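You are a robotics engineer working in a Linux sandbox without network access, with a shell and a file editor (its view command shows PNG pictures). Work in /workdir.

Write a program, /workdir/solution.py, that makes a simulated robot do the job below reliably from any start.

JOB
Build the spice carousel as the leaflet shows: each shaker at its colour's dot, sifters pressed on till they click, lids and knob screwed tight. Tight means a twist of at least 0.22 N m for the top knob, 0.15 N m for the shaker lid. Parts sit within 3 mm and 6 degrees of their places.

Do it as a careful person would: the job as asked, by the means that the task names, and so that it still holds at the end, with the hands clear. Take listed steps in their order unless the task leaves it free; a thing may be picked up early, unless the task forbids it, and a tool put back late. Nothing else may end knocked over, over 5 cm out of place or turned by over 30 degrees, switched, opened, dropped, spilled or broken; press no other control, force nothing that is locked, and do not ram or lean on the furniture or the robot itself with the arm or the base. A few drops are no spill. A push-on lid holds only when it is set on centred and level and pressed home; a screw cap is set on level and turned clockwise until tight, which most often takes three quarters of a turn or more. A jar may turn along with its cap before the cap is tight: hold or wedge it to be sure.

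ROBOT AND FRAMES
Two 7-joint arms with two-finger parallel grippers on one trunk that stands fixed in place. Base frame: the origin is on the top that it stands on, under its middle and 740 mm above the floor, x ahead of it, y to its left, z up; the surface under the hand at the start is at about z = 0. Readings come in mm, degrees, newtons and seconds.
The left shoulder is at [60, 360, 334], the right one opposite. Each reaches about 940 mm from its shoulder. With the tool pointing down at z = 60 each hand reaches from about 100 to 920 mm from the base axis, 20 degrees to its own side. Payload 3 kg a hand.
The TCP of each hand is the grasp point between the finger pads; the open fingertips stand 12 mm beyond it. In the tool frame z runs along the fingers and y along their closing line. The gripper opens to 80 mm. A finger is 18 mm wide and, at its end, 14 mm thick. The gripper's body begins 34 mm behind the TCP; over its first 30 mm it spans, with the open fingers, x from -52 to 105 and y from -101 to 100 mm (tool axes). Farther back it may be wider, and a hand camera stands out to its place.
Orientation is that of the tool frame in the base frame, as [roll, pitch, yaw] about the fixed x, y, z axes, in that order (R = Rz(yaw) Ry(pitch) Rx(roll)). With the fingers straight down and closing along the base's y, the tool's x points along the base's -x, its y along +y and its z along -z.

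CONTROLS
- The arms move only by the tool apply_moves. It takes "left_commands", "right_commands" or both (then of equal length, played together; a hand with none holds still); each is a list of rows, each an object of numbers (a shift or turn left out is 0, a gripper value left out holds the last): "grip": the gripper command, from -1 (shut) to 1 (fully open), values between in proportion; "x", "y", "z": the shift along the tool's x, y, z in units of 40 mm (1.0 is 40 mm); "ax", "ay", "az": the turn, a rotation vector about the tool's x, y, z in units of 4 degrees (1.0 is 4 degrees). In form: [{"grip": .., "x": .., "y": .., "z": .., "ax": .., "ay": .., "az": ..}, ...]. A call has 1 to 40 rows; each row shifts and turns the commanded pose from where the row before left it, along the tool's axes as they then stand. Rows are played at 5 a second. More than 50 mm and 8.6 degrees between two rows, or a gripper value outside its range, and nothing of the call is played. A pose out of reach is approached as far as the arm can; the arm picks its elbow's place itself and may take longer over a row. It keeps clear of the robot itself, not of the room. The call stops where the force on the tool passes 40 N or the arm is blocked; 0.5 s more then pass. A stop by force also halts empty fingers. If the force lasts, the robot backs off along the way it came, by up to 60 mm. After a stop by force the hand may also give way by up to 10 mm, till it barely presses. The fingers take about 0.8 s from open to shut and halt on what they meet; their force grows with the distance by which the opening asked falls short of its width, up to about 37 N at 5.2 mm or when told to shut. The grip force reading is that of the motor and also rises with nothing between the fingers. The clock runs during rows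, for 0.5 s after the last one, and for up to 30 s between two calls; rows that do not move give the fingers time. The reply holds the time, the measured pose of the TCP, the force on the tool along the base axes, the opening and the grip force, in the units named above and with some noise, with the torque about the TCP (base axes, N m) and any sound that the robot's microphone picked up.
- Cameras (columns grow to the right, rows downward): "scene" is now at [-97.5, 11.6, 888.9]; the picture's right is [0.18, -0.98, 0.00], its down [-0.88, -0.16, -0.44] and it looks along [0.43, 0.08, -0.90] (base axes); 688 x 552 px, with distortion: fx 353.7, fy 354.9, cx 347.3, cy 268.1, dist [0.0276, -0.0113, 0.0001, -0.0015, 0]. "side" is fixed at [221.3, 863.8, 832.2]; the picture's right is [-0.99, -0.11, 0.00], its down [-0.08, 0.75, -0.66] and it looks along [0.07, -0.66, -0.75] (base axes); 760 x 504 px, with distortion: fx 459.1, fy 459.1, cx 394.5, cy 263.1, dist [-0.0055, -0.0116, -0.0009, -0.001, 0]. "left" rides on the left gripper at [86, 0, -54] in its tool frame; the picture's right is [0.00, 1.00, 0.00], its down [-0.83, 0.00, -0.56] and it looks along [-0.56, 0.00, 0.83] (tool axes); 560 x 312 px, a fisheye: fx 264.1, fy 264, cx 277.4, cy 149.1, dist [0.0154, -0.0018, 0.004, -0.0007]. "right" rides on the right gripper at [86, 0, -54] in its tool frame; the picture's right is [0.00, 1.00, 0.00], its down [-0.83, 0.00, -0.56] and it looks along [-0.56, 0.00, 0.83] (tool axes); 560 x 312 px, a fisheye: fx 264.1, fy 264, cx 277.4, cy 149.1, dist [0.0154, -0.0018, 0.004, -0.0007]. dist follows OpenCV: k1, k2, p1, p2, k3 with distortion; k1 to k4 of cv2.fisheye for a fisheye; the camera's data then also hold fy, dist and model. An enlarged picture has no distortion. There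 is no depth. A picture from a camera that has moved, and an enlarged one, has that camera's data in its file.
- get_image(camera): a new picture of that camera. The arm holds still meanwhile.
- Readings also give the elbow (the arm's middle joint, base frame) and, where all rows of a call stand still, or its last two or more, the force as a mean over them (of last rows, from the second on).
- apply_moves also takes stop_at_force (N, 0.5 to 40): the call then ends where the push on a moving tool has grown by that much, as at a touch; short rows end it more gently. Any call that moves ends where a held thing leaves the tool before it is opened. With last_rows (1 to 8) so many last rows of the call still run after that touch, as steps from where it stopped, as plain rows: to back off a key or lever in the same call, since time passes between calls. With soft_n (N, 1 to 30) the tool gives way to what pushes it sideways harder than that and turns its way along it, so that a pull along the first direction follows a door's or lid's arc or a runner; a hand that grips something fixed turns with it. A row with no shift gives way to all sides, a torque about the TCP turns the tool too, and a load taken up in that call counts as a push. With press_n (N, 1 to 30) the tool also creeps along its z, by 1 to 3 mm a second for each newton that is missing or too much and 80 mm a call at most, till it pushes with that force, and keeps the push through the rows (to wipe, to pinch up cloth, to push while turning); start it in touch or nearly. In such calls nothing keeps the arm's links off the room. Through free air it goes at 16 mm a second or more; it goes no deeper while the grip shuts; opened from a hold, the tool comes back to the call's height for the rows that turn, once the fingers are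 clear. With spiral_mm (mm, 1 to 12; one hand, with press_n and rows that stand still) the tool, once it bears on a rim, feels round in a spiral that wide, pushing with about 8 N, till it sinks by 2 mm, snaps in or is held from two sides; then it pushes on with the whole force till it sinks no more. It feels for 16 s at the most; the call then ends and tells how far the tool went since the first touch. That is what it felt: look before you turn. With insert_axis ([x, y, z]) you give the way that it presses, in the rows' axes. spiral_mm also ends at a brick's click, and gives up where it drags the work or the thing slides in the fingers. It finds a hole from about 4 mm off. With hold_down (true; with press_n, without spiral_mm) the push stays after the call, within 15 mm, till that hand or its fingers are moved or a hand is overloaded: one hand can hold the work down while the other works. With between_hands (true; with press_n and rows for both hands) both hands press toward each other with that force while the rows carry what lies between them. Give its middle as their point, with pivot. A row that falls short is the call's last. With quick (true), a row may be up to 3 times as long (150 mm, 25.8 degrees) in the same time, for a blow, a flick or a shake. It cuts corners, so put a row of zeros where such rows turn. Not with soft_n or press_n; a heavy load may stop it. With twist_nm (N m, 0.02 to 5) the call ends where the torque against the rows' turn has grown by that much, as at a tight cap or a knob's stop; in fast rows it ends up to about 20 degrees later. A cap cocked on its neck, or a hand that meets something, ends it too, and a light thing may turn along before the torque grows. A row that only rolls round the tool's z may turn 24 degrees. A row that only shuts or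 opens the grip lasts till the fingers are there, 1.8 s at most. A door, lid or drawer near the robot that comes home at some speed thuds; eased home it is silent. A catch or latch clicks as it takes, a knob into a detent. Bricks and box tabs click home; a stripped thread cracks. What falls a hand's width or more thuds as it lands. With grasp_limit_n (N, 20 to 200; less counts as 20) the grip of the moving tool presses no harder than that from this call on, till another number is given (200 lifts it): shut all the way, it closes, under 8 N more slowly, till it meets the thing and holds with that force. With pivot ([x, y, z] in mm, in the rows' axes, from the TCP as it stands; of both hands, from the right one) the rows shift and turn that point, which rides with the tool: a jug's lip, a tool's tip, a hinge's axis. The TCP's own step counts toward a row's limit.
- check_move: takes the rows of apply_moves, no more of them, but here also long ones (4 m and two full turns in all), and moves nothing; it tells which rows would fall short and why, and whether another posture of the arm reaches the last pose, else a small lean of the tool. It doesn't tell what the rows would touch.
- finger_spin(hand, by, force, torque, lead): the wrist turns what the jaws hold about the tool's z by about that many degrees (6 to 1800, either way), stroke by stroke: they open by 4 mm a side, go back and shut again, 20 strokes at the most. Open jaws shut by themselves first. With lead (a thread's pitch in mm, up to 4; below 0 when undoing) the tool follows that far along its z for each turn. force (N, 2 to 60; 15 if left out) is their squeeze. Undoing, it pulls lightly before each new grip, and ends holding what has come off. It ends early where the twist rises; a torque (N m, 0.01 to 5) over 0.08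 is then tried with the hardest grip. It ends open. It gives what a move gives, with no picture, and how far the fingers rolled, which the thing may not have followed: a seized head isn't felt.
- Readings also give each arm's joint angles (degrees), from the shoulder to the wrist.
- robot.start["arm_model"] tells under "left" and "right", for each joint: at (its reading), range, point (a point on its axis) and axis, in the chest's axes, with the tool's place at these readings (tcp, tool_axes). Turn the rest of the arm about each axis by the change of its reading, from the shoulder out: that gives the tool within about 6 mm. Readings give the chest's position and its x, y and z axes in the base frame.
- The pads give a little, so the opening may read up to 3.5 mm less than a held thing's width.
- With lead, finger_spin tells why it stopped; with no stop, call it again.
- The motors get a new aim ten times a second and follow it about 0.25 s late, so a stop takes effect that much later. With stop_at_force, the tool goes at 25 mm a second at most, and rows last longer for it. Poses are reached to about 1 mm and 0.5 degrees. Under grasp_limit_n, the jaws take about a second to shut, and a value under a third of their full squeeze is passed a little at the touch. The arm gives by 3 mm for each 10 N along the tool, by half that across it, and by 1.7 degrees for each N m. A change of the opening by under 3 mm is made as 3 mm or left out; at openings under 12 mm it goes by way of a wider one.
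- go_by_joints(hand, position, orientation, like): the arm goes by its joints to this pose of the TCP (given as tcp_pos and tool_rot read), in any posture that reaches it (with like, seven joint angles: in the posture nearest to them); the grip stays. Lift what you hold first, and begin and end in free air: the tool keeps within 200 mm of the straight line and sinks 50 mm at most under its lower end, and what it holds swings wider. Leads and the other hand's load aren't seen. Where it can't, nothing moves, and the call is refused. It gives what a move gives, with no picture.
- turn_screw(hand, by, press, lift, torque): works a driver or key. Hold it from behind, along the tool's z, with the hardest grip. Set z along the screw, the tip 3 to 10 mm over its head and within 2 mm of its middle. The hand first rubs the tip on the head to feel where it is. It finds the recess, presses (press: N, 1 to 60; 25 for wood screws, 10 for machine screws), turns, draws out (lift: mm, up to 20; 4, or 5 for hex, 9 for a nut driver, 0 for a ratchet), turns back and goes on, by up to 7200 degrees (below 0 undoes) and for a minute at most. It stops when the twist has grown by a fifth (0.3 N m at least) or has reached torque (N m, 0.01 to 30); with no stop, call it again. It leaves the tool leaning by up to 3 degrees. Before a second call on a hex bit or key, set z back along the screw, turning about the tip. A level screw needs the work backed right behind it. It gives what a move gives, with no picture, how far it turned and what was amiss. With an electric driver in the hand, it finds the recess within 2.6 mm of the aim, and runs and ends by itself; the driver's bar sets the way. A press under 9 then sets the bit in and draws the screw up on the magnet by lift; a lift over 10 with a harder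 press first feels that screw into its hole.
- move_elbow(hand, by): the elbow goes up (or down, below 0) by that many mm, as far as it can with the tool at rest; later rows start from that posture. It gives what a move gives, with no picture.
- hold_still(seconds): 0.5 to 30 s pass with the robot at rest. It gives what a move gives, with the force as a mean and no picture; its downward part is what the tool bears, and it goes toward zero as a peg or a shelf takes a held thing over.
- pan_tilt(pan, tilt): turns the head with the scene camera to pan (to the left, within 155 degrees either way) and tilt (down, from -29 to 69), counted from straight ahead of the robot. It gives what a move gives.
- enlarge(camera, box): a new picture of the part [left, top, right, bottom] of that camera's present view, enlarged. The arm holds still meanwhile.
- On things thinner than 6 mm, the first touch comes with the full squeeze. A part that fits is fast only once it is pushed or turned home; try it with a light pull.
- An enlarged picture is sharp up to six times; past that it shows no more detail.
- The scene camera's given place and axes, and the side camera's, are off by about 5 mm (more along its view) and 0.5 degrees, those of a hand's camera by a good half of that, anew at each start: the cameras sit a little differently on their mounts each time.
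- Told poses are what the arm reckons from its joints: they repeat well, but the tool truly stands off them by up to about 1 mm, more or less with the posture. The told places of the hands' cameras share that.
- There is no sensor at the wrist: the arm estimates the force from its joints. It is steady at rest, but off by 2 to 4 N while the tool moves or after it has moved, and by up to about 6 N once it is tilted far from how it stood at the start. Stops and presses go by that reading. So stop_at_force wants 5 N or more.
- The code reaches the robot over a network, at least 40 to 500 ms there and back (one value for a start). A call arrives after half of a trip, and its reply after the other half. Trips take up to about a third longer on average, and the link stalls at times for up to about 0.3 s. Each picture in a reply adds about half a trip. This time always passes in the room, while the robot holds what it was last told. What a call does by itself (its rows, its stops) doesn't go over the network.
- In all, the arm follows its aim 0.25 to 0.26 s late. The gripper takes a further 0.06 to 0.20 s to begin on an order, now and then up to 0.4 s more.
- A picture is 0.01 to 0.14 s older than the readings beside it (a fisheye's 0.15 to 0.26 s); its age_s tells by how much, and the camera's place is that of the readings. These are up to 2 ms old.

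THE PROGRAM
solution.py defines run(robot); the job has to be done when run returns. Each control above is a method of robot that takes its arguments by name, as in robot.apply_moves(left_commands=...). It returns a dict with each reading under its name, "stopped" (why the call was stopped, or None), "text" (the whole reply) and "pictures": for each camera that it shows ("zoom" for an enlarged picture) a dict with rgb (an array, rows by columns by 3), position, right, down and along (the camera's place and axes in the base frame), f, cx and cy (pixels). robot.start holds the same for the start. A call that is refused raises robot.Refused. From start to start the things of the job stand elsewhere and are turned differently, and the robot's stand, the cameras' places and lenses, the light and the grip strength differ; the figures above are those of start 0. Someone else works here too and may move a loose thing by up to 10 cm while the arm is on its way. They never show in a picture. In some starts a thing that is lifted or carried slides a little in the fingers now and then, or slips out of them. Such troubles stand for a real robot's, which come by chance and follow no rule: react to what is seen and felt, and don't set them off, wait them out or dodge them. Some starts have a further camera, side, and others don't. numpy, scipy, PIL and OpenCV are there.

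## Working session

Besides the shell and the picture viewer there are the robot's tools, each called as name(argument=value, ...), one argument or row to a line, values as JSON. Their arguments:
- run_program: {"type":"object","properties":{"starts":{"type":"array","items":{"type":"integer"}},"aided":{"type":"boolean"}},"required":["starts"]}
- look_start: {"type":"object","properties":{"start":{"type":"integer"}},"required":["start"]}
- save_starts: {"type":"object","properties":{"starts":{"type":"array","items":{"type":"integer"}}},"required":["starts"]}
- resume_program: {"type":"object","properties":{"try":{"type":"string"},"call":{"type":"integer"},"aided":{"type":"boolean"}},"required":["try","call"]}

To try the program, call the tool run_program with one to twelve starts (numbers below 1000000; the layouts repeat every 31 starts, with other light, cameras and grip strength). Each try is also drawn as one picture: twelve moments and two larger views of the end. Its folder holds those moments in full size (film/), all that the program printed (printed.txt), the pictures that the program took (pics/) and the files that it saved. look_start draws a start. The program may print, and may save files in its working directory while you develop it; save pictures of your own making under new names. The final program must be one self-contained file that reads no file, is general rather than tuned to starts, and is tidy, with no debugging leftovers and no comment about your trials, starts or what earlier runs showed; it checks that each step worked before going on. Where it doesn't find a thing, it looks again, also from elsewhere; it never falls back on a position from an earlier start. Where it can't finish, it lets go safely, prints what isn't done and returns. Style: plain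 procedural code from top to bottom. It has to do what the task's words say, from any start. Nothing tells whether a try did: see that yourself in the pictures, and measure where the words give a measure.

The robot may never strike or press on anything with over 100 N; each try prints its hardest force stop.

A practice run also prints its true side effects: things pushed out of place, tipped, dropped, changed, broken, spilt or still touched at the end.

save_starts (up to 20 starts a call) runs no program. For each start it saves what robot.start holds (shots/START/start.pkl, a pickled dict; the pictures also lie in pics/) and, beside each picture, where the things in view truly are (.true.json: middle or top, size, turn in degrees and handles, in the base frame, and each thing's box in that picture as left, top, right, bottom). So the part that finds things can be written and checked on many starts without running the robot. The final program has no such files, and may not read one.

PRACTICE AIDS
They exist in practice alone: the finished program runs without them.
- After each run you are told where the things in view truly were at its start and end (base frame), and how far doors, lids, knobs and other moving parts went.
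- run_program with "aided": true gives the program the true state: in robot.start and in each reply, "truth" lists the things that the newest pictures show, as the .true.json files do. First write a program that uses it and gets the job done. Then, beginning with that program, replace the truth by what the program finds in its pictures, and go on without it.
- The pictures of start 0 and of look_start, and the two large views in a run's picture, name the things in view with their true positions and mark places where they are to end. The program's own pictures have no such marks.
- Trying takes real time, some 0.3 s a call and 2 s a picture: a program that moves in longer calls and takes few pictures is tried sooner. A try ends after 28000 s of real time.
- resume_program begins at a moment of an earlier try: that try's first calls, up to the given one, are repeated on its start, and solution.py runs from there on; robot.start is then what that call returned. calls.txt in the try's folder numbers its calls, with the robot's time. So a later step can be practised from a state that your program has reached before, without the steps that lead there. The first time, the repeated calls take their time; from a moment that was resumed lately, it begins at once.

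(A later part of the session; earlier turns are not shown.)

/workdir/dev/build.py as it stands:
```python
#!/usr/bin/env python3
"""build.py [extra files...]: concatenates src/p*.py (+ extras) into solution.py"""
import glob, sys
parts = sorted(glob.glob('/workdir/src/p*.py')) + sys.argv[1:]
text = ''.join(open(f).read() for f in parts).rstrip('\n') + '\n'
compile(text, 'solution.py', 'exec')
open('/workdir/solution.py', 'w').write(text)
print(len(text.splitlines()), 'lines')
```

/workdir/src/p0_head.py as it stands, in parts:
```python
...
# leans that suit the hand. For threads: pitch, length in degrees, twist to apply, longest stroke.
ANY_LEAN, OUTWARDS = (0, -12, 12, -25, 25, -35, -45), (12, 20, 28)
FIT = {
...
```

```bash
cd /workdir && cat src/p8*.py; cat dev/mk dev/ev dev/show dev/debug.py dev/fake.py
```

```text
# ---------------------------------------------------------------- the job

def recover():
    """Frees the hands after a setback: what is still held is put down, and they rise."""
    for hand in HANDS:
        load = hands[hand]['load']
        hands[hand]['aim'] = tool(hand)
        if has_lost(hand):
            load['thing']['pose'] = upright(tool(hand) @ load['grip'])
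            lose_sight_of(load['thing'])
            hands[hand]['load'] = load = None
        if load:
            spots = (spot for spot in free_spots(load['thing'], hand)
                     if best_placing(hand, load['thing'], load['grip'], spot)[0] > 3)
            spot = next(spots, None)
            if not spot:
                raise Setback('no free spot for the %s' % load['thing']['kind'])
            put_down(hand, spot)
        elif tool(hand)[2, 3] < 200:
            move(hand, [], min(max(gap_of(hand) + 13, 40), 80))
            move(hand, [tool(hand) @ shift(z=-50)], stride=20)


def persist(step, *arguments):
    """Carries out a step, and after a setback frees the hands and tries again. Tells whether it worked."""
    bot['barred'] = []
    for attempt in range(12):
        try:
            if attempt:
                recover()
            if attempt == 7:
                bot['barred'] = []
            bot['attempt'] = attempt
            step(*arguments)
            return True
        except (Setback, bot['robot'].Refused) as setback:
            print('%.0f s: %s' % (bot['time_s'], setback))
    return False


def fresh(kind, key):
    """The loose part of this kind that the key ranks first, just seen from near by."""
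    for _ in range(4):
        search(lambda: loose(kind), [bot.get('last seen', place_of(things[0]))])
        thing = min(loose(kind), key=key)
        bot['last seen'] = place_of(thing)
        if place_of(thing)[2] > 20 or (thing := confirm(thing)):
            return thing
    raise Setback('the %s cannot be made out' % kind)


def carry_to(thing, spots):
    plan = spots and plan_carry(thing, spots)
    if not plan:
        raise Setback('no way to take the %s' % thing['kind'])
    hand, grasp, spot = plan
    take(hand, thing, grasp)
    put_down(hand, spot)


def set_aside(thing):
    """Moves a thing to a place where it is out of the way and easier to take."""
    carry_to(thing, free_spots(thing, 'left' if place_of(thing)[1] > 60 else 'right'))


def stand_foot():
    """The foot is stood where both hands can work on it, with nothing in the way."""
    if bot['site'] is None:
        bot['site'] = choose_site(fresh('foot', lambda thing: thing['blur']))
    for _ in range(14):
        look_round(bot['site'])
        crowd = [thing for thing in loose() if thing['kind'] != 'foot'
                 and apart(place_of(thing), bot['site']) < berth(thing['kind']) - 4]
        if crowd:
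            thing = confirm(max(crowd, key=lambda thing: HEIGHT[thing['kind']]))
            if thing:
                set_aside(thing)
        else:
            foot = fresh('foot', lambda thing: thing['blur'])
            if apart(place_of(foot), bot['site']) < 8:
                foot.update(fitted=True, pose=shift(*place_of(foot)[:2]))
                return
            carry_to(foot, [spot_at(bot['site'])])
    raise Setback('the place for the carousel is not clear yet')


def find_carousel():
    """Looks where the carousel stands and, while the rack is empty, which pocket has which dot."""
    base = (fitted('rack') or fitted('foot'))[0]
    for hand in viewpoints(place_of(base)):
        if not (follow_carousel(hand, 25) or follow_carousel(hand, 110)):
            continue
        if len(fitted()) == 1:
            base['fitted'] = apart(place_of(base), bot['site']) < 15
        if base['kind'] == 'foot' or fitted('shaker'):
            return
        base['pockets'] = read_dots(bot['picture'], base['pose'], screens_round(hand, base))
        if base['pockets']:
            return
    raise Setback('the carousel cannot be made out')


def open_seats(kind, spice=None):
    """The seats that wait for a part of this kind; for a shaker, those of its spice or of any."""
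    if kind == 'shaker':
        rack, taken = fitted('rack')[0], [shaker['spice'] for shaker in fitted('shaker')]
        return [dict(seat_on(rack, kind, pocket), spice=name) for name, pocket in rack['pockets'].items()
                if name not in taken and spice in (None, name)]
    return [seat_on(mate, kind) for mate in fitted(FIT[kind]['on'])
            if not any(part['mate'] is mate for part in fitted(kind))]


def check_seated(hand, thing, seat, sure):
    """Looks whether a part sits on its seat, as a click or a twist may have made sure, and notes it as fitted."""
    kind, goal = thing['kind'], seat_pose(seat)
    thing['pose'] = goal
    pose, worth = locate(hand, thing, 4, {'rack': 36, 'shaker': 6}.get(kind, 0))
    seated = worth > 0.42 and apart(pose[:3, 3], goal[:3, 3]) < 3.5 and abs(pose[2, 3] - goal[2, 3]) < 2.3
    if not (seated or sure):
        thing['pose'] = pose
        if worth < 0.42:
            lose_sight_of(thing)
        raise Setback('the %s does not sit on its place' % kind)
    if seated:
        thing['pose'] = shift(z=goal[2, 3] - pose[2, 3]) @ pose
    thing.update(fitted=True, mate=seat['mate'], spice=seat.get('spice'))


def fit_next(kind):
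    """Takes a loose part of this kind to its seat and fixes it there."""
    for _ in range(3):
        thing = fresh(kind, lambda thing: apart(place_of(thing), bot['site']))
        seats = open_seats(kind, name_spice(thing) if kind == 'shaker' else None)
        if not seats:
            raise Setback('no place is left for this %s' % kind)
        plan = plan_carry(thing, seats)
        if plan:
            break
        set_aside(thing)
    else:
        raise Setback('no way to bring the %s to its place' % kind)
    hand, grasp, seat = plan
    if kind == 'rack':
        grip = inverse(grasp) @ thing['pose']
        travel(hand, shift(z=100) @ lowest_pose(kind, grip, seat, best_placing(hand, thing, grip, seat)[1]))
        if not follow_carousel(hand):
            raise Setback('the foot is not where it was')
    take(hand, thing, grasp)
    stroke = bring(hand, seat)
    if kind == 'sifter':
        sure = press_sifter(hand, seat)
    else:
        sure = stroke and screw_down(hand, seat, stroke)
        if kind == 'lid':
            swing_round(hand, seat_pose(seat)[:3, 3], 5.5)
        let_go(hand)
    check_seated(hand, thing, seat, sure)


def due():
    """The kinds of parts that are still to be fitted, in the leaflet's order."""
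    return [kind for kind in ('foot', *FIT) if len(fitted(kind)) < COUNT[kind]]


def advance():
    """Does the leaflet's next step."""
    if fitted() and (bot['attempt'] or due()[0] == 'shaker' and not fitted('shaker')):
        find_carousel()
    if fitted():
        fit_next(due()[0])
    else:
        stand_foot()


def withdraw():
    recover()
    park_both()


def run(robot):
    set_up(robot)
    if survey():
        while due() and persist(advance):
            pass
    if not persist(withdraw):
        for hand in HANDS:
            if hands[hand]['load']:
                move(hand, [shift(z=-tool(hand)[2, 3]) @ tool(hand)], stride=5, stop_at_force=6)
                move(hand, [], 80)
                move(hand, [shift(z=100) @ tool(hand)], stride=20)
    for kind in due():
        print('not done: %d x %s' % (COUNT[kind] - len(fitted(kind)), kind))
#!/bin/bash
# mk [run call]: builds the logging version, optionally resuming from a checkpoint
cd /workdir; python3 dev/build.py dev/debug.py
if [ -n "$1" ]; then f=$(ls /workdir/runs/$1*/state_c$(printf %04d $2).pkl); sed -i "s#^RESUME = None#RESUME = '$f'#" solution.py; echo $f; fi
#!/bin/bash
# ev RUN: notable events of a batch
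for d in /workdir/runs/$1_*; do echo "== $(basename $d) $(tail -1 $d/log.txt | cut -c1-30)"; grep -a "!!\|Traceback\|Error\|odd\|crack\|blocked\|left the tool\|press_sifter -> False\|screw_down -> False\|leant" $d/log.txt | cut -c1-${2:-170} | head -${3:-14}; done
#!/usr/bin/env python3
import sys
exec(open('/workdir/dev/off.py').read())
a=[x for x in sys.argv[2:] if x!='plain']
n=len(a); show(sys.argv[1],[int(x) for x in a],2 if n<=4 else 3 if n<=6 else 4,1 if n<=2 else .75 if n<=6 else .55,'plain' in sys.argv)


# ================================================================ development logging
import pickle, os, time, traceback
np.set_printoptions(precision=1, suppress=True, linewidth=200)
DBG = dict(n=0, depth=0)
def log(*a):
    with open('log.txt', 'a') as f: print('%6.1f c%d' % (bot.get('time_s', 0), DBG.get('calls', 0)), ' ' * DBG['depth'], *a, file=f)
def ps(pose): return '(%.1f %.1f %.1f y%.1f t%.1f)' % (*pose[:3, 3], bearing(pose[:3, 0]), tilt_of(pose))
def hs(pose): return '(%.1f %.1f %.1f h%.1f l%.1f)' % (*pose[:3, 3], heading_of(pose), lean_of(pose))
def keep(pic, name, items=(), **extra):
    DBG['n'] += 1
    d = {k: v for k, v in pic.items() if k not in ('field', 'rgb')}
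    d.update(jpg=cv2.imencode('.jpg', pic['rgb'], [1, 93])[1], items=[(k, p.copy()) for k, p in items], **extra)
    pickle.dump(d, open('e%03d_%s.pkl' % (DBG['n'], name), 'wb'))
    return 'e%03d' % DBG['n']
def traced(name, before=None, after=None):
    inner = globals()[name]
    def outer(*a, **k):
        if before: log(name, before(*a, **k)); DBG['depth'] += 1
        try: r = inner(*a, **k)
        except Exception as e:
            if not getattr(e, 'logged', 0): log('!!', name, repr(e)[:300]); e.logged = 1
            raise
        finally:
            if before: DBG['depth'] -= 1
        if after: log(name, '->', after(r, *a, **k))
        return r
    globals()[name] = outer
_call = call
def call(control, **k):
    r = _call(control, **k); DBG['calls'] = DBG.get('calls', 0) + 1
    std = ('time_s', 'left_', 'right_', 'chest', 'head', 'left joints', 'right joints', 'stopped in')
    rest = [l[:200] for l in r['text'].splitlines() if not l.startswith(std)] if control != 'enlarge' else []
    if r['stopped'] or rest:
        h = k.get('hand') or ('left' if 'left_commands' in k else 'right')
        log('  .', (r['stopped'] or '').split(';')[0].replace('the force on the tool changed by as much as was asked', 'touch')[11:170], rest or '', hs(tool(h)), 'F', r[h + '_wrist_force'], 'M', r[h + '_moment'], 'gap', gap_of(h))
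    return r
def st(h): return '%s F%s M%s gap %s' % (hs(tool(h)), bot[h + '_wrist_force'], bot[h + '_moment'], gap_of(h))
traced('take_in', None, lambda r, p: keep(p, 'wide', [(t['kind'], t['pose']) for t in things], room=list(room), fitted=[(t['kind'], t['pose']) for t in fitted()]) + ' ' + ' '.join('%s(%.0f,%.0f)' % (t['kind'], *place_of(t)[:2]) for t in loose() if t['seen'] == bot['time_s'] and 'tool' in p) + ' | %d loose' % len(loose()))
traced('locate', None, lambda r, h, t, *a: '%s %s %s was %s w %.2f' % (keep(bot['picture'], t['kind'], [(t['kind'], r[0])], guess=t['pose'], others=[(o['kind'], o['pose']) for o in things if o is not t]), t['kind'], ps(r[0]), ps(t['pose']), r[1]))
traced('fit_in_hand', None, lambda r, p, kind, pose, reach: '%s %s reach %s shift %s turn %s w %.2f' % (keep(p, 'held' + kind, [(kind, r[0])], guess=pose), kind, reach, (r[0][:3, 3] - pose[:3, 3]) @ p['tool'][:3, :3], rotation_vector(r[0] @ inverse(pose)) @ p['tool'][:3, :3], r[1]))
traced('calibrate', lambda h: h, lambda r, h: np.array2string(hands[h]['mount'], precision=2))
traced('correct_head', None, lambda r, o, f: '%s %s leaflet %s table %s' % (keep(o, 'overview', room=list(room)), ps(bot['head_error']), ps(inverse(room[2][0])), [float(bot['table'][k]) for k in ('back', 'right', 'left')]))
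traced('choose_site', None, lambda r, f: '%s foot %s' % (r, place_of(f)))
traced('plan_carry', None, lambda r, t, s: '%s %s %s' % (t['kind'], place_of(t), r and (r[0], hs(r[1]), ps(seat_pose(r[2])))))
traced('fit_next', lambda k: '=========== ' + k)
traced('take', lambda h, t, g: h + ' ' + t['kind'], lambda r, h, *a: st(h))
traced('bring', lambda h, s: h, lambda r, h, s: 'stroke %s over %.1f off %s %s J %s' % (r, height_over(h, s), ((tool(h) @ hands[h]['load']['grip'])[:2, 3] - seat_pose(s)[:2, 3]), st(h), joints_of(h).round()))
traced('tighten', None, lambda r, h, c, asked, angle, torque: '%s angle %s limit %.2f %s' % (r, angle, torque, st(h)))
traced('screw_down', None, lambda r, h, *a: '%s %s' % (r, st(h)))
traced('twist', None, lambda r, h, asked: '%.2f lag %.1f Fz %.1f %s' % (r, wrap(heading_of(tool(h)) - asked), push_of(h), hs(tool(h))))
traced('press_sifter', None, lambda r, h, l: '%s' % r)
traced('read_dots', None, lambda r, *a: r)
traced('spice_of', None, lambda r, c, k: '%s %s' % (r, c.round(2).tolist()))
traced('put_down', lambda h, s: '%s %s' % (h, seat_pose(s)[:2, 3]))
traced('lower_onto', None, lambda r, h, s, *a: '%s over %.1f %s' % (r, height_over(h, s), st(h)))
traced('recover', lambda: '')
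traced('find_carousel', lambda: ''); traced('search', None, None); traced('travel', None, None); traced('check_seated', None, None)
_persist = persist
def persist(step, *a):
    pickle.dump((things, hands, room, {k: v for k, v in bot.items() if k not in ('robot', 'pictures', 'picture')}, DBG, bot['robot'].start), open('state_c%04d.pkl' % DBG.get('calls', 0), 'wb'))
    return _persist(step, *a)
RESUME = None
def restore(robot):
    t, h, r, b, d, start = pickle.load(open(RESUME, 'rb'))
    now = {k: v for k, v in robot.start.items() if k != 'pictures'}
    robot.start.update(start)
    things[:] = t; hands.update(h); room[:] = r; bot.update(b, robot=robot); bot.update(now); DBG.update(d)
_set_up, _survey = set_up, survey
def set_up(robot): restore(robot) if RESUME else _set_up(robot)
def survey(): return RESUME or _survey()
_run = run
def run(robot):
    t0 = time.process_time()
    try: _run(robot)
    except Exception: log(traceback.format_exc()); raise
    log('END cpu %.0f' % (time.process_time() - t0), [(t['kind'], t.get('spice'), ps(t['pose'])) for t in fitted()])
_swing = swing_to
def swing_to(h, p):
    n = DBG.get('calls', 0); _swing(h, p)
    if DBG.get('calls', 0) > n + 1 or abs(joints_of(h)[2]) > 15: log('swing_to odd', hs(p), joints_of(h).round())
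#!/usr/bin/env python3
"""fake.py STATE_START SEED...: runs the planner on a kinematic stand-in for the robot"""
import sys, copy, os, io, contextlib
exec(open('/workdir/dev/off.py').read())
class Refused(Exception): pass
W = dict(truth=[], log=[], calls=0)
def setpose(h, T, joints):
    bot[h + '_tcp_pos'] = T[:3, 3].tolist(); bot[h + '_tool_rot'] = Rotation.from_matrix(T[:3, :3]).as_euler('xyz', degrees=True).tolist()
    bot[h + '_joint angles'] = joints.tolist()
def call(control, **k):
    W['calls'] += 1; bot['time_s'] += 1; bot['stopped'] = None
    if control == 'go_by_joints':
        setpose(k['hand'], pose_of(k['position'], k['orientation']), np.array(k['like']))
    if control == 'apply_moves':
        h = 'left' if 'left_commands' in k else 'right'; T = tool(h); j = joints_of(h)
        for r in k[h + '_commands']:
            T = T @ shift(*[40 * r.get(a, 0) for a in 'xyz']) @ turn(*[4 * r.get(a, 0) for a in ('ax', 'ay', 'az')])
            if 'grip' in r: bot[h + '_finger_gap'] = (r['grip'] + 1) * 40 or W.get('width', 0)
        j, spare = posture(h, T, j)
        if spare < -1: W['log'].append('LIMIT %s %s %.0f' % (h, T[:3, 3].round(), spare))
        setpose(h, T, j)
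    return bot
def snap(hand, point, radius): return dict(point=np.array(point), radius=radius)
def scene_snap(point, radius): return dict(point=np.array(point), radius=radius)
def take_in(p):
    for t in W['truth']:
        if not t['fitted'] and apart(place_of(t), p['point']) < 200:
            t['seen'] = bot['time_s']
            if not any(t is o for o in things): things.append(t)
    bot['time_s'] += 0.1
def locate(hand, thing, reach, swing=0):
    bot['picture'] = None; W['width'] = GRIP[thing['kind']][1]; W['last'] = thing
    return thing['pose'].copy(), 0.8
def fit_in_hand(picture, kind, pose, reach): return pose, 0.8
def snap_load(*a): return None
def read_label(*a): return W['last']['name']
def read_dots(*a): return dict(zip(DOTS, range(5)))
def clicked(): return True
def screw_down(hand, seat, stroke): W['strokes'].append(int(stroke)); return True
_put = put_down
def put_down(hand, spot):
    t = hands[hand]['load']['thing']; W['moves'].append('%s%s>%s' % (t['kind'], place_of(t)[:2].astype(int), seat_pose(spot)[:2, 3].astype(int))); _put(hand, spot)
def state(s):
    d = sorted(glob.glob('/workdir/runs/01[78]_start%d' % s))[-1]
    for f in sorted(glob.glob(d + '/state_c*.pkl')):
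        st = pickle.load(open(f, 'rb'))
        if len(st[0]) >= 20 and st[3].get('site') is None and st[1]['right']['mount'].any(): best = st
    return best, d
def trial(s, seed):
    (t, h, r, b, _, start), d = state(s)
    class R: pass
    robot = R(); robot.start = start; robot.Refused = Refused
    set_up(robot); map_room(load(d + '/e*_overview.pkl')); bot['stopped'] = None
    for hand in HANDS:
        T = hand_pose(*PARK[hand]); setpose(hand, T, posture(hand, T)[0]); hands[hand]['aim'] = T
    rng = np.random.default_rng(seed); names = iter(DOTS); placed = []; left = dict(COUNT)
    for x in sorted(t, key=lambda x: (-RADIUS[x['kind']], x['blur'])):
        if not left[x['kind']]: continue
        left[x['kind']] -= 1
        for k in range(300 if seed else 0):
            p = place_of(x) * [1, 1, 0] + np.r_[rng.normal(0, 50 + k / 5, 2), 0]
            tb = bot['table']; R_ = RADIUS[x['kind']]
            if (distance(p + [0, 0, 20], room) > R_ + 12 and 80 < p[0] < tb['back'] - R_ - 30 and tb['right'] + R_ + 30 < p[1] < tb['left'] - R_ - 30
                    and distance(p + [0, 0, 120], room[2:3]) > R_ and all(apart(p, place_of(o)) > R_ + RADIUS[o['kind']] + 25 for o in placed)):
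                x['pose'] = shift(*p) @ turn(z=rng.uniform(0, 360)); break
        x['pose'][2, 3] = 0; x['seen'] = 0
        if x['kind'] == 'shaker': x['name'] = next(names)
        placed.append(x)
    W.update(truth=placed, log=[], moves=[], strokes=[], calls=0); things[:] = placed
    t0 = time.time(); out = io.StringIO()
    with contextlib.redirect_stdout(out):
        while due() and persist(advance): pass
        persist(withdraw)
    msgs = [l.split(': ', 1)[1] for l in out.getvalue().splitlines()]
    print(s, seed, 'DUE %s %s' % (due()[0], [place_of(x)[:2].round() for x in loose(due()[0])]) if due() else 'ok', '%.0fs' % (time.time() - t0), 'site', bot['site'] is not None and bot['site'][:2].round(), 'moves', len(W['moves']), 'strokes', W['strokes'], {m: msgs.count(m) for m in msgs}, W['log'][:3], flush=True)
    if os.environ.get('V'): print(W['moves'])
if __name__ == '__main__':
    for a in sys.argv[1:]:
        s, seed = map(int, a.split(':')); trial(s, seed)
```

```bash
cd /workdir && sed -i 's/ANY_LEAN, OUTWARDS = (0, -12, 12, -25, 25, -35, -45), (12, 20, 28)/ANY_LEAN, OUTWARDS = (0, -12, 12, -25, 25, -35, 35, -45, 45), (12, 20, 28)/' src/p0_head.py && python3 dev/build.py && export OMP_NUM_THREADS=1 && (V=1 python3 dev/fake.py 2:0 2:1 0:1 & V=1 python3 dev/fake.py 3:1 5:1 7:1 ; wait); dev/mk
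```

```text
1806 lines
3 1 ok 33s site [300. 120.] moves 2 strokes [240, 40, 100, 70, 100, 40] {'no clear way for the left hand': 1} []
2 0 DUE sifter [array([ 170., -170.]), array([ 116., -103.]), array([ 178., -110.]), array([ 360., -200.]), array([83., 37.])] 59s site [300. 140.] moves 5 strokes [240] {'no clear way for the right hand': 1, 'no way to take the sifter': 12} []
['lid[312  74]>[460 200]', 'foot[289 191]>[300 120]']
5 1 ok 35s site [340. 180.] moves 3 strokes [140, 100, 70, 100, 100, 30] {'no clear way for the left hand': 1} []
['shaker[383  80]>[ 360 -160]', 'sleeve[272 118]>[320   0]', 'foot[255 237]>[340 180]']
7 1 DUE shaker [array([ 217., -364.])] 33s site [380. 180.] moves 4 strokes [240] {'no clear way for the right hand': 1, 'the label of a shaker cannot be read': 12} []
['shaker[457  92]>[220 -20]', 'shaker[390 142]>[ 540 -120]', 'lid[279 150]>[ 380 -100]', 'foot[317 257]>[380 180]']
['shaker[401 180]>[560 -20]', 'lid[260  36]>[260 -40]', 'lid[371  86]>[180 -40]', 'sifter[167  61]>[ 360 -200]', 'foot[157 190]>[300 140]']
2 1 DUE sifter [array([ 145., -126.]), array([128., -64.]), array([85.,  1.])] 55s site [280. 100.] moves 5 strokes [240] {'no way to take the sifter': 12} []
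['shaker[306 171]>[460 -60]', 'lid[226  32]>[ 560 -180]', 'lid[366  91]>[ 400 -260]', 'foot[180 163]>[280 100]', 'sifter[106  81]>[200 -60]']
0 1 ok 36s site [380. 100.] moves 7 strokes [240, 100, 100, 100, 100, 40] {} []
['shaker[490  88]>[280 -60]', 'sleeve[372  89]>[480 240]', 'lid[324 177]>[200 -20]', 'lid[289  74]>[ 340 -140]', 'foot[249 305]>[380 100]', 'shaker[700 -80]>[ 640 -200]', 'sifter[232 195]>[460 260]']
1888 lines
```

run_program(
  starts=[3,0],
)

```text
start 3: the program ran to its end; ended at 3797 s after 2503 calls; force stops 0; side effects: none; picture: runs/023_start3/film.png
truly, at the start (base frame, mm): carousel foot middle [356.0, 148.0, 79.0], turned 8.0 degrees; glide ring middle [161.0, 94.0, 5.0], turned -179.0 degrees; jar rack middle [256.0, 505.0, 31.0], turned 12.0 degrees; handle sleeve middle [227.0, 278.0, 30.0], turned 148.0 degrees; cumin shaker middle [488.0, -306.0, 42.0], turned 169.0 degrees; chilli shaker middle [460.0, -15.0, 42.0], turned -90.0 degrees; garlic shaker middle [441.0, -487.0, 42.0], turned 116.0 degrees; oregano shaker middle [476.0, -91.0, 42.0], turned -65.0 degrees; paprika shaker middle [520.0, -181.0, 42.0], turned -104.0 degrees; top knob middle [384.0, 263.0, 12.0], turned 154.0 degrees; sifter middle [249.0, -67.0, 5.0], turned -86.0 degrees; shaker lid middle [317.0, -30.0, 12.0], turned -121.0 degrees; sifter middle [116.0, -12.0, 5.0], turned -148.0 degrees; shaker lid middle [404.0, -162.0, 12.0], turned -97.0 degrees; sifter middle [163.0, -216.0, 5.0], turned 172.0 degrees; shaker lid middle [327.0, -109.0, 12.0], turned -126.0 degrees
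truly, at the end (base frame, mm): carousel foot middle [356.0, 148.0, 79.0], turned 8.0 degrees; glide ring middle [356.0, 148.0, 18.0], turned -170.0 degrees; jar rack middle [356.0, 148.0, 54.0], turned -133.0 degrees; handle sleeve middle [356.0, 148.0, 115.0], turned 140.0 degrees; cumin shaker middle [308.0, 194.0, 70.0], turned 137.0 degrees; chilli shaker middle [298.0, 116.0, 70.0], turned -61.0 degrees; garlic shaker middle [369.0, 82.0, 70.0], turned -79.0 degrees; oregano shaker middle [422.0, 140.0, 70.0], turned 173.0 degrees; paprika shaker middle [383.0, 208.0, 70.0], turned 68.0 degrees; top knob middle [356.0, 148.0, 157.0], turned 123.0 degrees; sifter middle [298.0, 116.0, 110.0], turned 39.0 degrees; shaker lid middle [317.0, -30.0, 12.0], turned -121.0 degrees; sifter middle [422.0, 140.0, 110.0], turned -155.0 degrees; shaker lid middle [404.0, -162.0, 12.0], turned -97.0 degrees; sifter middle [383.0, 208.0, 110.0], turned -120.0 degrees; shaker lid middle [327.0, -109.0, 12.0], turned -126.0 degrees
522 s: the fingers have missed the shaker
886 s: the sifter does not sit on its place
1162 s: no clear way for the right hand
1405 s: a part is nowhere to be seen
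1648 s: a part is nowhere to be seen
1887 s: a part is nowhere to be seen
2123 s: a part is nowhere to be seen
2371 s: a part is nowhere to be seen
2612 s: a part is nowhere to be seen
2834 s: no clear way for the right hand
3073 s: a part is nowhere to be seen
3308 s: a part is nowhere to be seen
3547 s: a part is nowhere to be seen
3792 s: a part is nowhere to be seen
not done: 1 x sifter
not done: 5 x lid

start 0: the program ran to its end; ended at 1970 s after 1168 calls; force stops 0; side effects: none; picture: runs/023_start0/film.png
truly, at the start (base frame, mm): carousel foot middle [227.0, 332.0, 79.0], turned 83.0 degrees; glide ring middle [164.0, 153.0, 5.0], turned 142.0 degrees; jar rack middle [448.0, 515.0, 31.0], turned -6.0 degrees; handle sleeve middle [317.0, 208.0, 30.0], turned -165.0 degrees; cumin shaker middle [389.0, -247.0, 42.0], turned -124.0 degrees; chilli shaker middle [498.0, 112.0, 42.0], turned -37.0 degrees; garlic shaker middle [517.0, -303.0, 42.0], turned -119.0 degrees; oregano shaker middle [386.0, -86.0, 42.0], turned 131.0 degrees; paprika shaker middle [636.0, -132.0, 42.0], turned -167.0 degrees; top knob middle [431.0, 285.0, 12.0], turned -143.0 degrees; sifter middle [287.0, 149.0, 5.0], turned 104.0 degrees; shaker lid middle [331.0, 72.0, 12.0], turned 147.0 degrees; sifter middle [120.0, -2.0, 5.0], turned -167.0 degrees; shaker lid middle [310.0, -28.0, 12.0], turned -169.0 degrees; sifter middle [130.0, -133.0, 5.0], turned -99.0 degrees; shaker lid middle [459.0, -170.0, 12.0], turned 154.0 degrees
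truly, at the end (base frame, mm): carousel foot middle [322.0, 141.0, 79.0], turned 83.0 degrees; glide ring middle [322.0, 141.0, 18.0], turned 146.0 degrees; jar rack middle [322.0, 141.0, 54.0], turned 18.0 degrees; handle sleeve middle [322.0, 141.0, 115.0], turned -37.0 degrees; cumin shaker middle [343.0, 78.0, 70.0], turned -72.0 degrees; chilli shaker middle [389.0, 141.0, 70.0], turned 90.0 degrees; garlic shaker middle [342.0, 204.0, 70.0], turned 72.0 degrees; oregano shaker middle [267.0, 180.0, 70.0], turned 54.0 degrees; paprika shaker middle [269.0, 102.0, 70.0], turned -144.0 degrees; top knob middle [322.0, 141.0, 157.0], turned 19.0 degrees; sifter middle [389.0, 141.0, 110.0], turned -106.0 degrees; shaker lid middle [479.0, 221.0, 12.0], turned 87.0 degrees; sifter middle [267.0, 180.0, 110.0], turned 28.0 degrees; shaker lid middle [310.0, -28.0, 12.0], turned -169.0 degrees; sifter middle [343.0, 78.0, 111.0], turned 131.0 degrees; shaker lid middle [459.0, -170.0, 12.0], turned 154.0 degrees
442 s: the ring has slipped out of the fingers
914 s: the right hand was stopped in row 2 (right hand): the force on the tool changed by as much as was asked; the commanded pose now lies on the row's line, as far along as the tool got
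1164 s: the sifter does not sit on its place
1312 s: the sifter will not go onto its place
1472 s: the sifter will not go onto its place
1634 s: the sifter will not go onto its place
1744 s: the shaker is not where it was
1809 s: the carousel is not where it was
1854 s: the carousel cannot be made out
1876 s: the carousel cannot be made out
1897 s: the carousel cannot be made out
1919 s: the carousel cannot be made out
1941 s: the carousel cannot be made out
1963 s: the carousel cannot be made out
not done: 3 x sifter
not done: 5 x lid
```

```bash
cd /workdir && dev/ev 023 220 30; grep -an "sifter does not\|missed" runs/023_start3/log.txt
```

```text
== 023_start0 1970.0 c1167  END cpu 173 [('f
 402.9 c269   swing_to odd (299.9 314.6 313.2 h-9.9 l25.0) [ 29.  52.  60.  68. -18.  82. -91.]
 441.6 c294      . row 2 (right hand): the held thing left the tool ['heard: thud'] (176.7 153.0 119.4 h179.8 l-11.9) F [-1.7, -2.5, 1.4] M [0.23, -0.47, -0.08] gap 26.2
 441.6 c294    !! travel Setback('the ring has slipped out of the fingers')
 914.0 c566    !! take Setback("the right hand was stopped in row 2 (right hand): the force on the tool changed by as much as was asked; the commanded pose now lies on the row's line, as far along as the tool got")
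1118.8 c713   swing_to odd (167.5 -127.5 268.8 h188.1 l-25.0) [ 47.  -1.  23. 130.  29.  60.  62.]
1163.6 c751   press_sifter -> False
1163.6 c752   !! check_seated Setback('the sifter does not sit on its place')
1312.0 c819    !! bring Setback('the sifter will not go onto its place')
1471.5 c891    !! bring Setback('the sifter will not go onto its place')
1634.0 c965    !! bring Setback('the sifter will not go onto its place')
1744.4 c1020    !! bring Setback('the shaker is not where it was')
1809.3 c1056    !! bring Setback('the carousel is not where it was')
1853.7 c1084   !! find_carousel Setback('the carousel cannot be made out')
1875.5 c1100   !! find_carousel Setback('the carousel cannot be made out')
1897.4 c1116   !! find_carousel Setback('the carousel cannot be made out')
1919.3 c1132   !! find_carousel Setback('the carousel cannot be made out')
1941.4 c1148   !! find_carousel Setback('the carousel cannot be made out')
1963.3 c1164   !! find_carousel Setback('the carousel cannot be made out')
== 023_start3 3797.0 c2500  END cpu 692 [('f
 255.2 c195    swing_to odd (236.3 266.3 122.5 h-50.0 l12.0) [ 64.  31.  10. 110.   9.  34. -66.]
 255.2 c195    swing_to odd (236.3 266.3 122.5 h-50.0 l12.0) [ 64.  31.  10. 110.   9.  34. -66.]
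 522.3 c347    !! take Setback('the fingers have missed the shaker')
 659.9 c444   swing_to odd (478.5 -479.9 268.8 h191.5 l-25.0) [  6.  -1. -18. 128. -10.  77. -19.]
 885.8 c629   press_sifter -> False
 885.8 c630   !! check_seated Setback('the sifter does not sit on its place')
 996.8 c709   swing_to odd (486.2 97.1 298.1 h234.4 l-28.0) [ 40.  -2. -16. 127.  30.  65.  62.]
1162.0 c810   !! travel Setback('no clear way for the right hand')
1333.1 c921   swing_to odd (492.1 97.2 298.0 h231.0 l-28.1) [ 40.  -0. -17. 125.  29.  67.  59.]
1404.9 c965   !! search Setback('a part is nowhere to be seen')
1461.1 c1001   swing_to odd (486.3 97.0 298.0 h234.4 l-28.0) [ 40.  -2. -16. 127.  30.  65.  62.]
1647.9 c1120   !! search Setback('a part is nowhere to be seen')
1886.7 c1276   !! search Setback('a part is nowhere to be seen')
1939.7 c1312   swing_to odd (486.2 97.1 298.0 h234.3 l-28.0) [ 41.  -2. -18. 127.  30.  64.  62.]
2054.7 c1387   swing_to odd (492.3 97.0 298.0 h231.0 l-28.0) [ 41.  -0. -18. 125.  29.  67.  59.]
2123.2 c1431   !! search Setback('a part is nowhere to be seen')
2178.1 c1467   swing_to odd (486.2 97.0 298.0 h234.4 l-28.0) [ 39.  -2. -16. 127.  30.  65.  62.]
2371.1 c1586   !! search Setback('a part is nowhere to be seen')
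2423.9 c1622   swing_to odd (486.3 97.0 297.9 h234.3 l-28.0) [ 41.  -2. -17. 127.  30.  65.  62.]
2612.2 c1741   !! search Setback('a part is nowhere to be seen')
2833.8 c1878   !! travel Setback('no clear way for the right hand')
2886.6 c1914   swing_to odd (486.2 97.0 298.0 h234.4 l-28.0) [ 42.  -2. -19. 127.  30.  65.  62.]
3001.9 c1989   swing_to odd (492.3 97.0 298.0 h231.0 l-28.0) [ 40.  -0. -17. 125.  29.  67.  59.]
3072.9 c2033   !! search Setback('a part is nowhere to be seen')
3122.7 c2069   swing_to odd (486.3 97.0 298.0 h234.3 l-28.0) [ 39.  -2. -16. 127.  30.  65.  62.]
3308.3 c2188   !! search Setback('a part is nowhere to be seen')
3358.2 c2224   swing_to odd (486.2 97.0 298.0 h234.3 l-28.0) [ 40.  -2. -17. 127.  30.  65.  62.]
3547.1 c2343   !! search Setback('a part is nowhere to be seen')
3601.4 c2379   swing_to odd (486.2 97.1 298.0 h234.3 l-28.0) [ 40.  -2. -17. 127.  30.  65.  62.]
3792.3 c2498   !! search Setback('a part is nowhere to be seen')
170: 522.3 c347    !! take Setback('the fingers have missed the shaker')
313: 885.8 c630   !! check_seated Setback('the sifter does not sit on its place')
```

View /workdir/runs/023_start3/film.png

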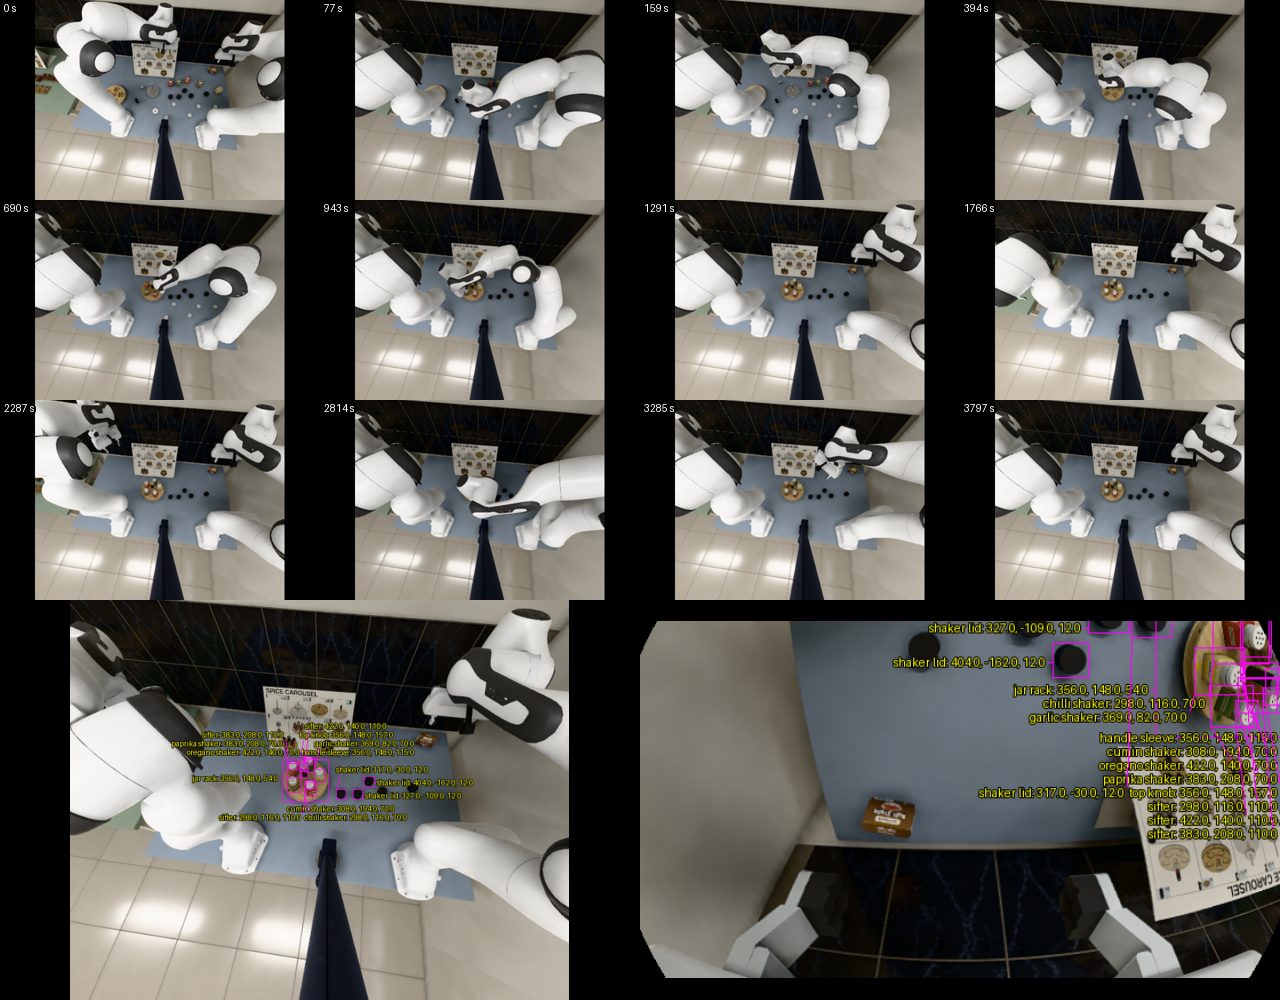

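```bash
cd /workdir && sed -n 160,172p runs/023_start3/log.txt | cut -c1-250; echo ...; sed -n 270,345p runs/023_start3/log.txt | cut -c1-230
```

```text
 502.7 c332    lower_onto -> True over -0.3 (298.5 116.5 106.4 h249.2 l12.1) F[-1.5, -1.4, 5.3] M[0.03, -0.11, 0.01] gap 34.9
 502.7 c332   bring -> stroke 0 over -0.3 off [0.5 0.1] (298.5 116.5 106.4 h249.2 l12.1) F[-1.5, -1.4, 5.3] M[0.03, -0.11, 0.01] gap 34.9 J [ 61.  18.   3. 139.   1.  11.  -7.]
 505.8 c335   locate -> e077 shaker (298.6 116.3 29.7 y-151.6 t0.0) was (298.1 116.5 29.3 y-151.5 t0.0) w 0.76
 505.8 c335  fit_next =========== shaker
 509.6 c338   take_in -> e078 shaker(477,-92) shaker(521,-182) ring(496,-351) lid(404,-162) lid(363,-220) lid(331,-34) lid(339,-110) sifter(251,-66) | 15 loose
 514.4 c341   locate -> e079 shaker (477.4 -90.8 -0.0 y26.3 t0.0) was (476.6 -91.6 -1.1 y25.2 t0.0) w 0.75
 514.4 c341   spice_of -> oregano [0.17, 0.59, 0.1]
 514.4 c341   plan_carry -> shaker [476.6 -91.6  -1.1] ('right', '(476.6 -91.6 76.0 h205.2 l12.0)', '(421.7 139.4 29.3 y-7.5 t0.0)')
 514.4 c341   take right shaker
 517.9 c344    locate -> e080 shaker (476.6 -90.8 0.6 y25.0 t0.0) was (476.6 -91.6 -1.1 y25.2 t0.0) w 0.78
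 522.3 c347    !! take Setback('the fingers have missed the shaker')
 522.3 c347  recover 
 524.6 c349  find_carousel 
...
 767.1 c530    fit_in_hand -> e129 sifter reach 2 shift [ 0.1  0.  -0.3] turn [-0.  -0.1 -0. ] w 0.72
 770.0 c532      . row 3 (left hand): touch  (424.1 139.6 128.4 h-7.0 l28.0) F [-0.3, 0.4, 1.2] M [-0.06, -0.13, 0.05] gap 34.9
 770.0 c532    lower_onto -> True over 7.0 (424.1 139.6 128.4 h-7.0 l28.0) F[-0.3, 0.4, 1.2] M[-0.06, -0.13, 0.05] gap 34.9
 770.0 c532   bring -> stroke 0 over 7.0 off [ 0.2 -0.2] (424.1 139.6 128.4 h-7.0 l28.0) F[-0.3, 0.4, 1.2] M[-0.06, -0.13, 0.05] gap 34.9 J [  26.   13.    2.  132.   11.   61. -167.]
 781.0 c544     .  ['heard: snap'] (421.2 140.1 129.0 h-6.9 l27.7) F [-4.5, 1.1, 14.7] M [0.09, 0.11, 0.08] gap 0.0
 783.1 c546   press_sifter -> True
 783.1 c547   locate -> e130 sifter (422.1 139.9 104.4 y-7.0 t0.0) was (423.0 139.8 105.0 y-7.0 t0.0) w 0.74
 783.1 c547  fit_next =========== sifter
 792.4 c551   take_in -> e131 lid(355,-228) lid(328,-111) lid(312,-39) sifter(257,-298) sifter(274,-453) sifter(163,-217) | 8 loose
 792.4 c551   plan_carry -> sifter [ 163.1 -216.6    0.3] ('left', '(163.1 -216.6 15.0 h40.0 l12.0)', '(384.1 207.7 104.8 y67.4 t0.0)')
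 792.4 c551   take left sifter
 801.7 c556    locate -> e132 sifter (162.9 -216.1 -0.2 y0.0 t0.0) was (163.1 -216.6 0.3 y0.0 t0.0) w 0.79
 805.8 c560    fit_in_hand -> e133 sifter reach 3 shift [0.  0.1 0.3] turn [-0. -0.  0.] w 0.71
 807.5 c561   take -> (173.5 -206.8 82.5 h39.9 l12.0) F[-0.7, 0.9, -1.1] M[-0.03, 0.02, 0.11] gap 34.7
 807.5 c561   bring left
 814.3 c565    locate -> e134 rack (355.6 148.2 23.4 y-7.4 t0.0) was (356.1 147.9 23.3 y-7.3 t0.0) w 0.68
 814.3 c566    locate -> e135 shaker (384.0 208.2 29.7 y67.9 t0.0) was (383.6 207.9 29.3 y67.3 t0.0) w 0.75
 814.3 c567    fit_in_hand -> e136 sifter reach 2 shift [-0.5 -0.1  0.1] turn [-0.  -0.6 -0. ] w 0.59
 814.3 c567    fit_in_hand -> e137 sifter reach 12 shift [-0.5 -0.1  0.1] turn [-0.  -0.6 -0. ] w 0.59
 816.6 c569    fit_in_hand -> e138 sifter reach 2 shift [ 0.1  0.1 -0.1] turn [-0.   0.1 -0. ] w 0.64
 819.4 c571      . row 3 (left hand): touch  (384.0 207.8 126.2 h107.7 l11.4) F [0.4, 0.6, 1.2] M [-0.08, 0.12, 0.12] gap 34.7
 819.4 c571    lower_onto -> True over 6.6 (384.0 207.8 126.2 h107.7 l11.4) F[0.4, 0.6, 1.2] M[-0.08, 0.12, 0.12] gap 34.7
 819.4 c571   bring -> stroke 0 over 6.6 off [ 0.  -0.5] (384.0 207.8 126.2 h107.7 l11.4) F[0.4, 0.6, 1.2] M[-0.08, 0.12, 0.12] gap 34.7 J [ 33.  -7.  -5. 167.  32.  14. -76.]
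 829.9 c582     .  ['heard: snap'] (386.7 201.8 127.7 h107.8 l11.4) F [-0.7, 3.1, 14.4] M [0.09, 0.08, 0.09] gap 0.0
 832.0 c584   press_sifter -> True
 832.0 c585   locate -> e139 sifter (383.1 207.8 104.7 y67.9 t0.0) was (384.0 208.2 105.2 y67.9 t0.0) w 0.72
 832.0 c585  fit_next =========== sifter
 839.7 c591   take_in -> e140 lid(396,-377) lid(356,-229) lid(406,-164) lid(329,-111) lid(320,-31) sifter(274,-452) sifter(258,-298) | 7 loose
 839.7 c591   plan_carry -> sifter [ 258.2 -298.2    0.5] ('left', '(258.2 -298.2 15.0 h70.0 l12.0)', '(367.7 82.3 104.8 y-79.0 t0.0)')
 839.7 c591   take left sifter
 854.1 c598    locate -> e141 sifter (256.5 -298.3 -1.2 y0.0 t0.0) was (258.2 -298.2 0.5 y0.0 t0.0) w 0.76
 857.9 c602    fit_in_hand -> e142 sifter reach 3 shift [0.8 0.1 0.1] turn [ 0.  0. -0.] w 0.65
 859.6 c603   take -> (260.5 -284.9 82.8 h70.2 l11.7) F[1.2, 0.3, 0.9] M[-0.07, 0.07, 0.08] gap 34.7
 859.6 c603   bring left
 867.4 c609    locate -> e143 rack (356.1 147.4 23.6 y-7.3 t0.0) was (355.6 148.2 23.3 y-7.4 t0.0) w 0.65
 867.4 c610    locate -> e144 shaker (368.6 81.6 29.4 y-79.0 t0.0) was (368.4 81.5 29.3 y-78.8 t0.0) w 0.72
 867.4 c611    fit_in_hand -> e145 sifter reach 2 shift [-0.2  0.   0.3] turn [ 0. -0.  0.] w 0.74
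 869.6 c613    fit_in_hand -> e146 sifter reach 2 shift [ 0.2  0.  -0.1] turn [-0.   0.1 -0. ] w 0.71
 872.4 c615      . row 3 (left hand): touch  (369.3 81.3 126.7 h-38.7 l11.6) F [-0.9, 1.2, 2.1] M [-0.11, -0.09, 0.19] gap 34.7
 872.4 c615    lower_onto -> True over 6.9 (369.3 81.3 126.7 h-38.7 l11.6) F[-0.9, 1.2, 2.1] M[-0.11, -0.09, 0.19] gap 34.7
 872.4 c615   bring -> stroke 0 over 6.9 off [ 0.5 -0.2] (369.3 81.3 126.7 h-38.7 l11.6) F[-0.9, 1.2, 2.1] M[-0.11, -0.09, 0.19] gap 34.7 J [  41.    5.    0.  145.    1.   41. -178.]
 885.8 c629   press_sifter -> False
 885.8 c630   locate -> e147 sifter (366.9 83.7 106.7 y-79.0 t0.0) was (368.6 81.6 104.9 y-79.0 t0.0) w 0.30
 885.8 c630   !! check_seated Setback('the sifter does not sit on its place')
 885.8 c630  recover 
 888.1 c632  find_carousel 
 899.3 c638   locate -> e148 rack (356.4 147.6 22.8 y-7.3 t0.0) was (356.1 147.4 23.3 y-7.3 t0.0) w 0.74
 899.3 c638  fit_next =========== sifter
 906.3 c642   take_in -> e149 lid(396,-378) lid(357,-229) sifter(275,-453) | 6 loose
 906.3 c642   plan_carry -> sifter [ 275.2 -452.9    0.8] ('right', '(275.2 -452.9 16.4 h10.0 l28.0)', '(308.6 193.2 104.8 y138.7 t0.0)')
 906.3 c642   take right sifter
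 914.5 c645    locate -> e150 sifter (274.8 -452.3 -0.3 y0.0 t0.0) was (275.2 -452.9 0.8 y0.0 t0.0) w 0.77
 918.1 c649    fit_in_hand -> e151 sifter reach 3 shift [-0.4 -0.1  0.8] turn [ 0.  0. -0.] w 0.73
 919.9 c650   take -> (304.1 -447.8 80.1 h10.3 l27.7) F[-3.3, -0.8, -1.6] M[-0.03, -0.2, -0.17] gap 34.7
 919.9 c650   bring right
 930.2 c655    locate -> e152 rack (355.7 147.9 24.3 y-7.6 t0.0) was (356.4 147.6 23.3 y-7.3 t0.0) w 0.71
 930.2 c656    locate -> e153 shaker (308.3 193.7 29.7 y138.1 t0.0) was (308.1 193.7 29.3 y138.4 t0.0) w 0.71
 930.2 c657    fit_in_hand -> e154 sifter reach 2 shift [-0.3 -0.   0.1] turn [-0.   0.1 -0. ] w 0.60
 930.2 c657    fit_in_hand -> e155 sifter reach 12 shift [-0.3 -0.   0.1] turn [-0.   0.1 -0. ] w 0.60
 932.6 c659    fit_in_hand -> e156 sifter reach 2 shift [-0.  -0.   0.1] turn [-0.  0. -0.] w 0.61
 932.6 c659    fit_in_hand -> e157 sifter reach 12 shift [-0.  -0.   0.1] turn [0. 0. 0.] w 0.61
 935.3 c661    lower_onto -> True over 4.4 (308.3 194.2 127.1 h88.7 l27.5) F[-0.6, 0.0, 1.1] M[0.17, 0.07, 0.2] gap 34.7
 935.3 c661   bring -> stroke 0 over 4.4 off [0. 0.] (308.3 194.2 127.1 h88.7 l27.5) F[-0.6, 0.0, 1.1] M[0.17, 0.07, 0.2] gap 34.7 J [  35.   50.   45.   87.  -39.   87. -179.]
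 947.7 c674     .  ['heard: snap'] (308.6 192.3 129.3 h88.7 l27.4) F [-1.1, -4.4, 15.6] M [-0.12, -0.14, 0.14] gap 0.0
 949.8 c676   press_sifter -> True
 949.8 c677   locate -> e158 sifter (308.8 193.6 104.5 y138.1 t0.0) was (308.3 193.7 105.2 y138.1 t0.0) w 0.64
 949.8 c677  fit_next =========== sifter
 957.8 c682   take_in -> e159 lid(396,-378) lid(357,-229) | 5 loose
 961.5 c685   take_in -> e160 lid(396,-377) | 5 loose
 966.6 c688   take_in -> e161  | 5 loose
 969.8 c691   take_in -> e162  | 5 loose
 969.8 c692   take_in -> e163  | 5 loose
 969.8 c693   take_in -> e164  | 5 loose
 969.8 c694   take_in -> e165  | 5 loose
 969.8 c695   take_in -> e166  | 5 loose
 969.8 c696   take_in -> e167  | 5 loose
```

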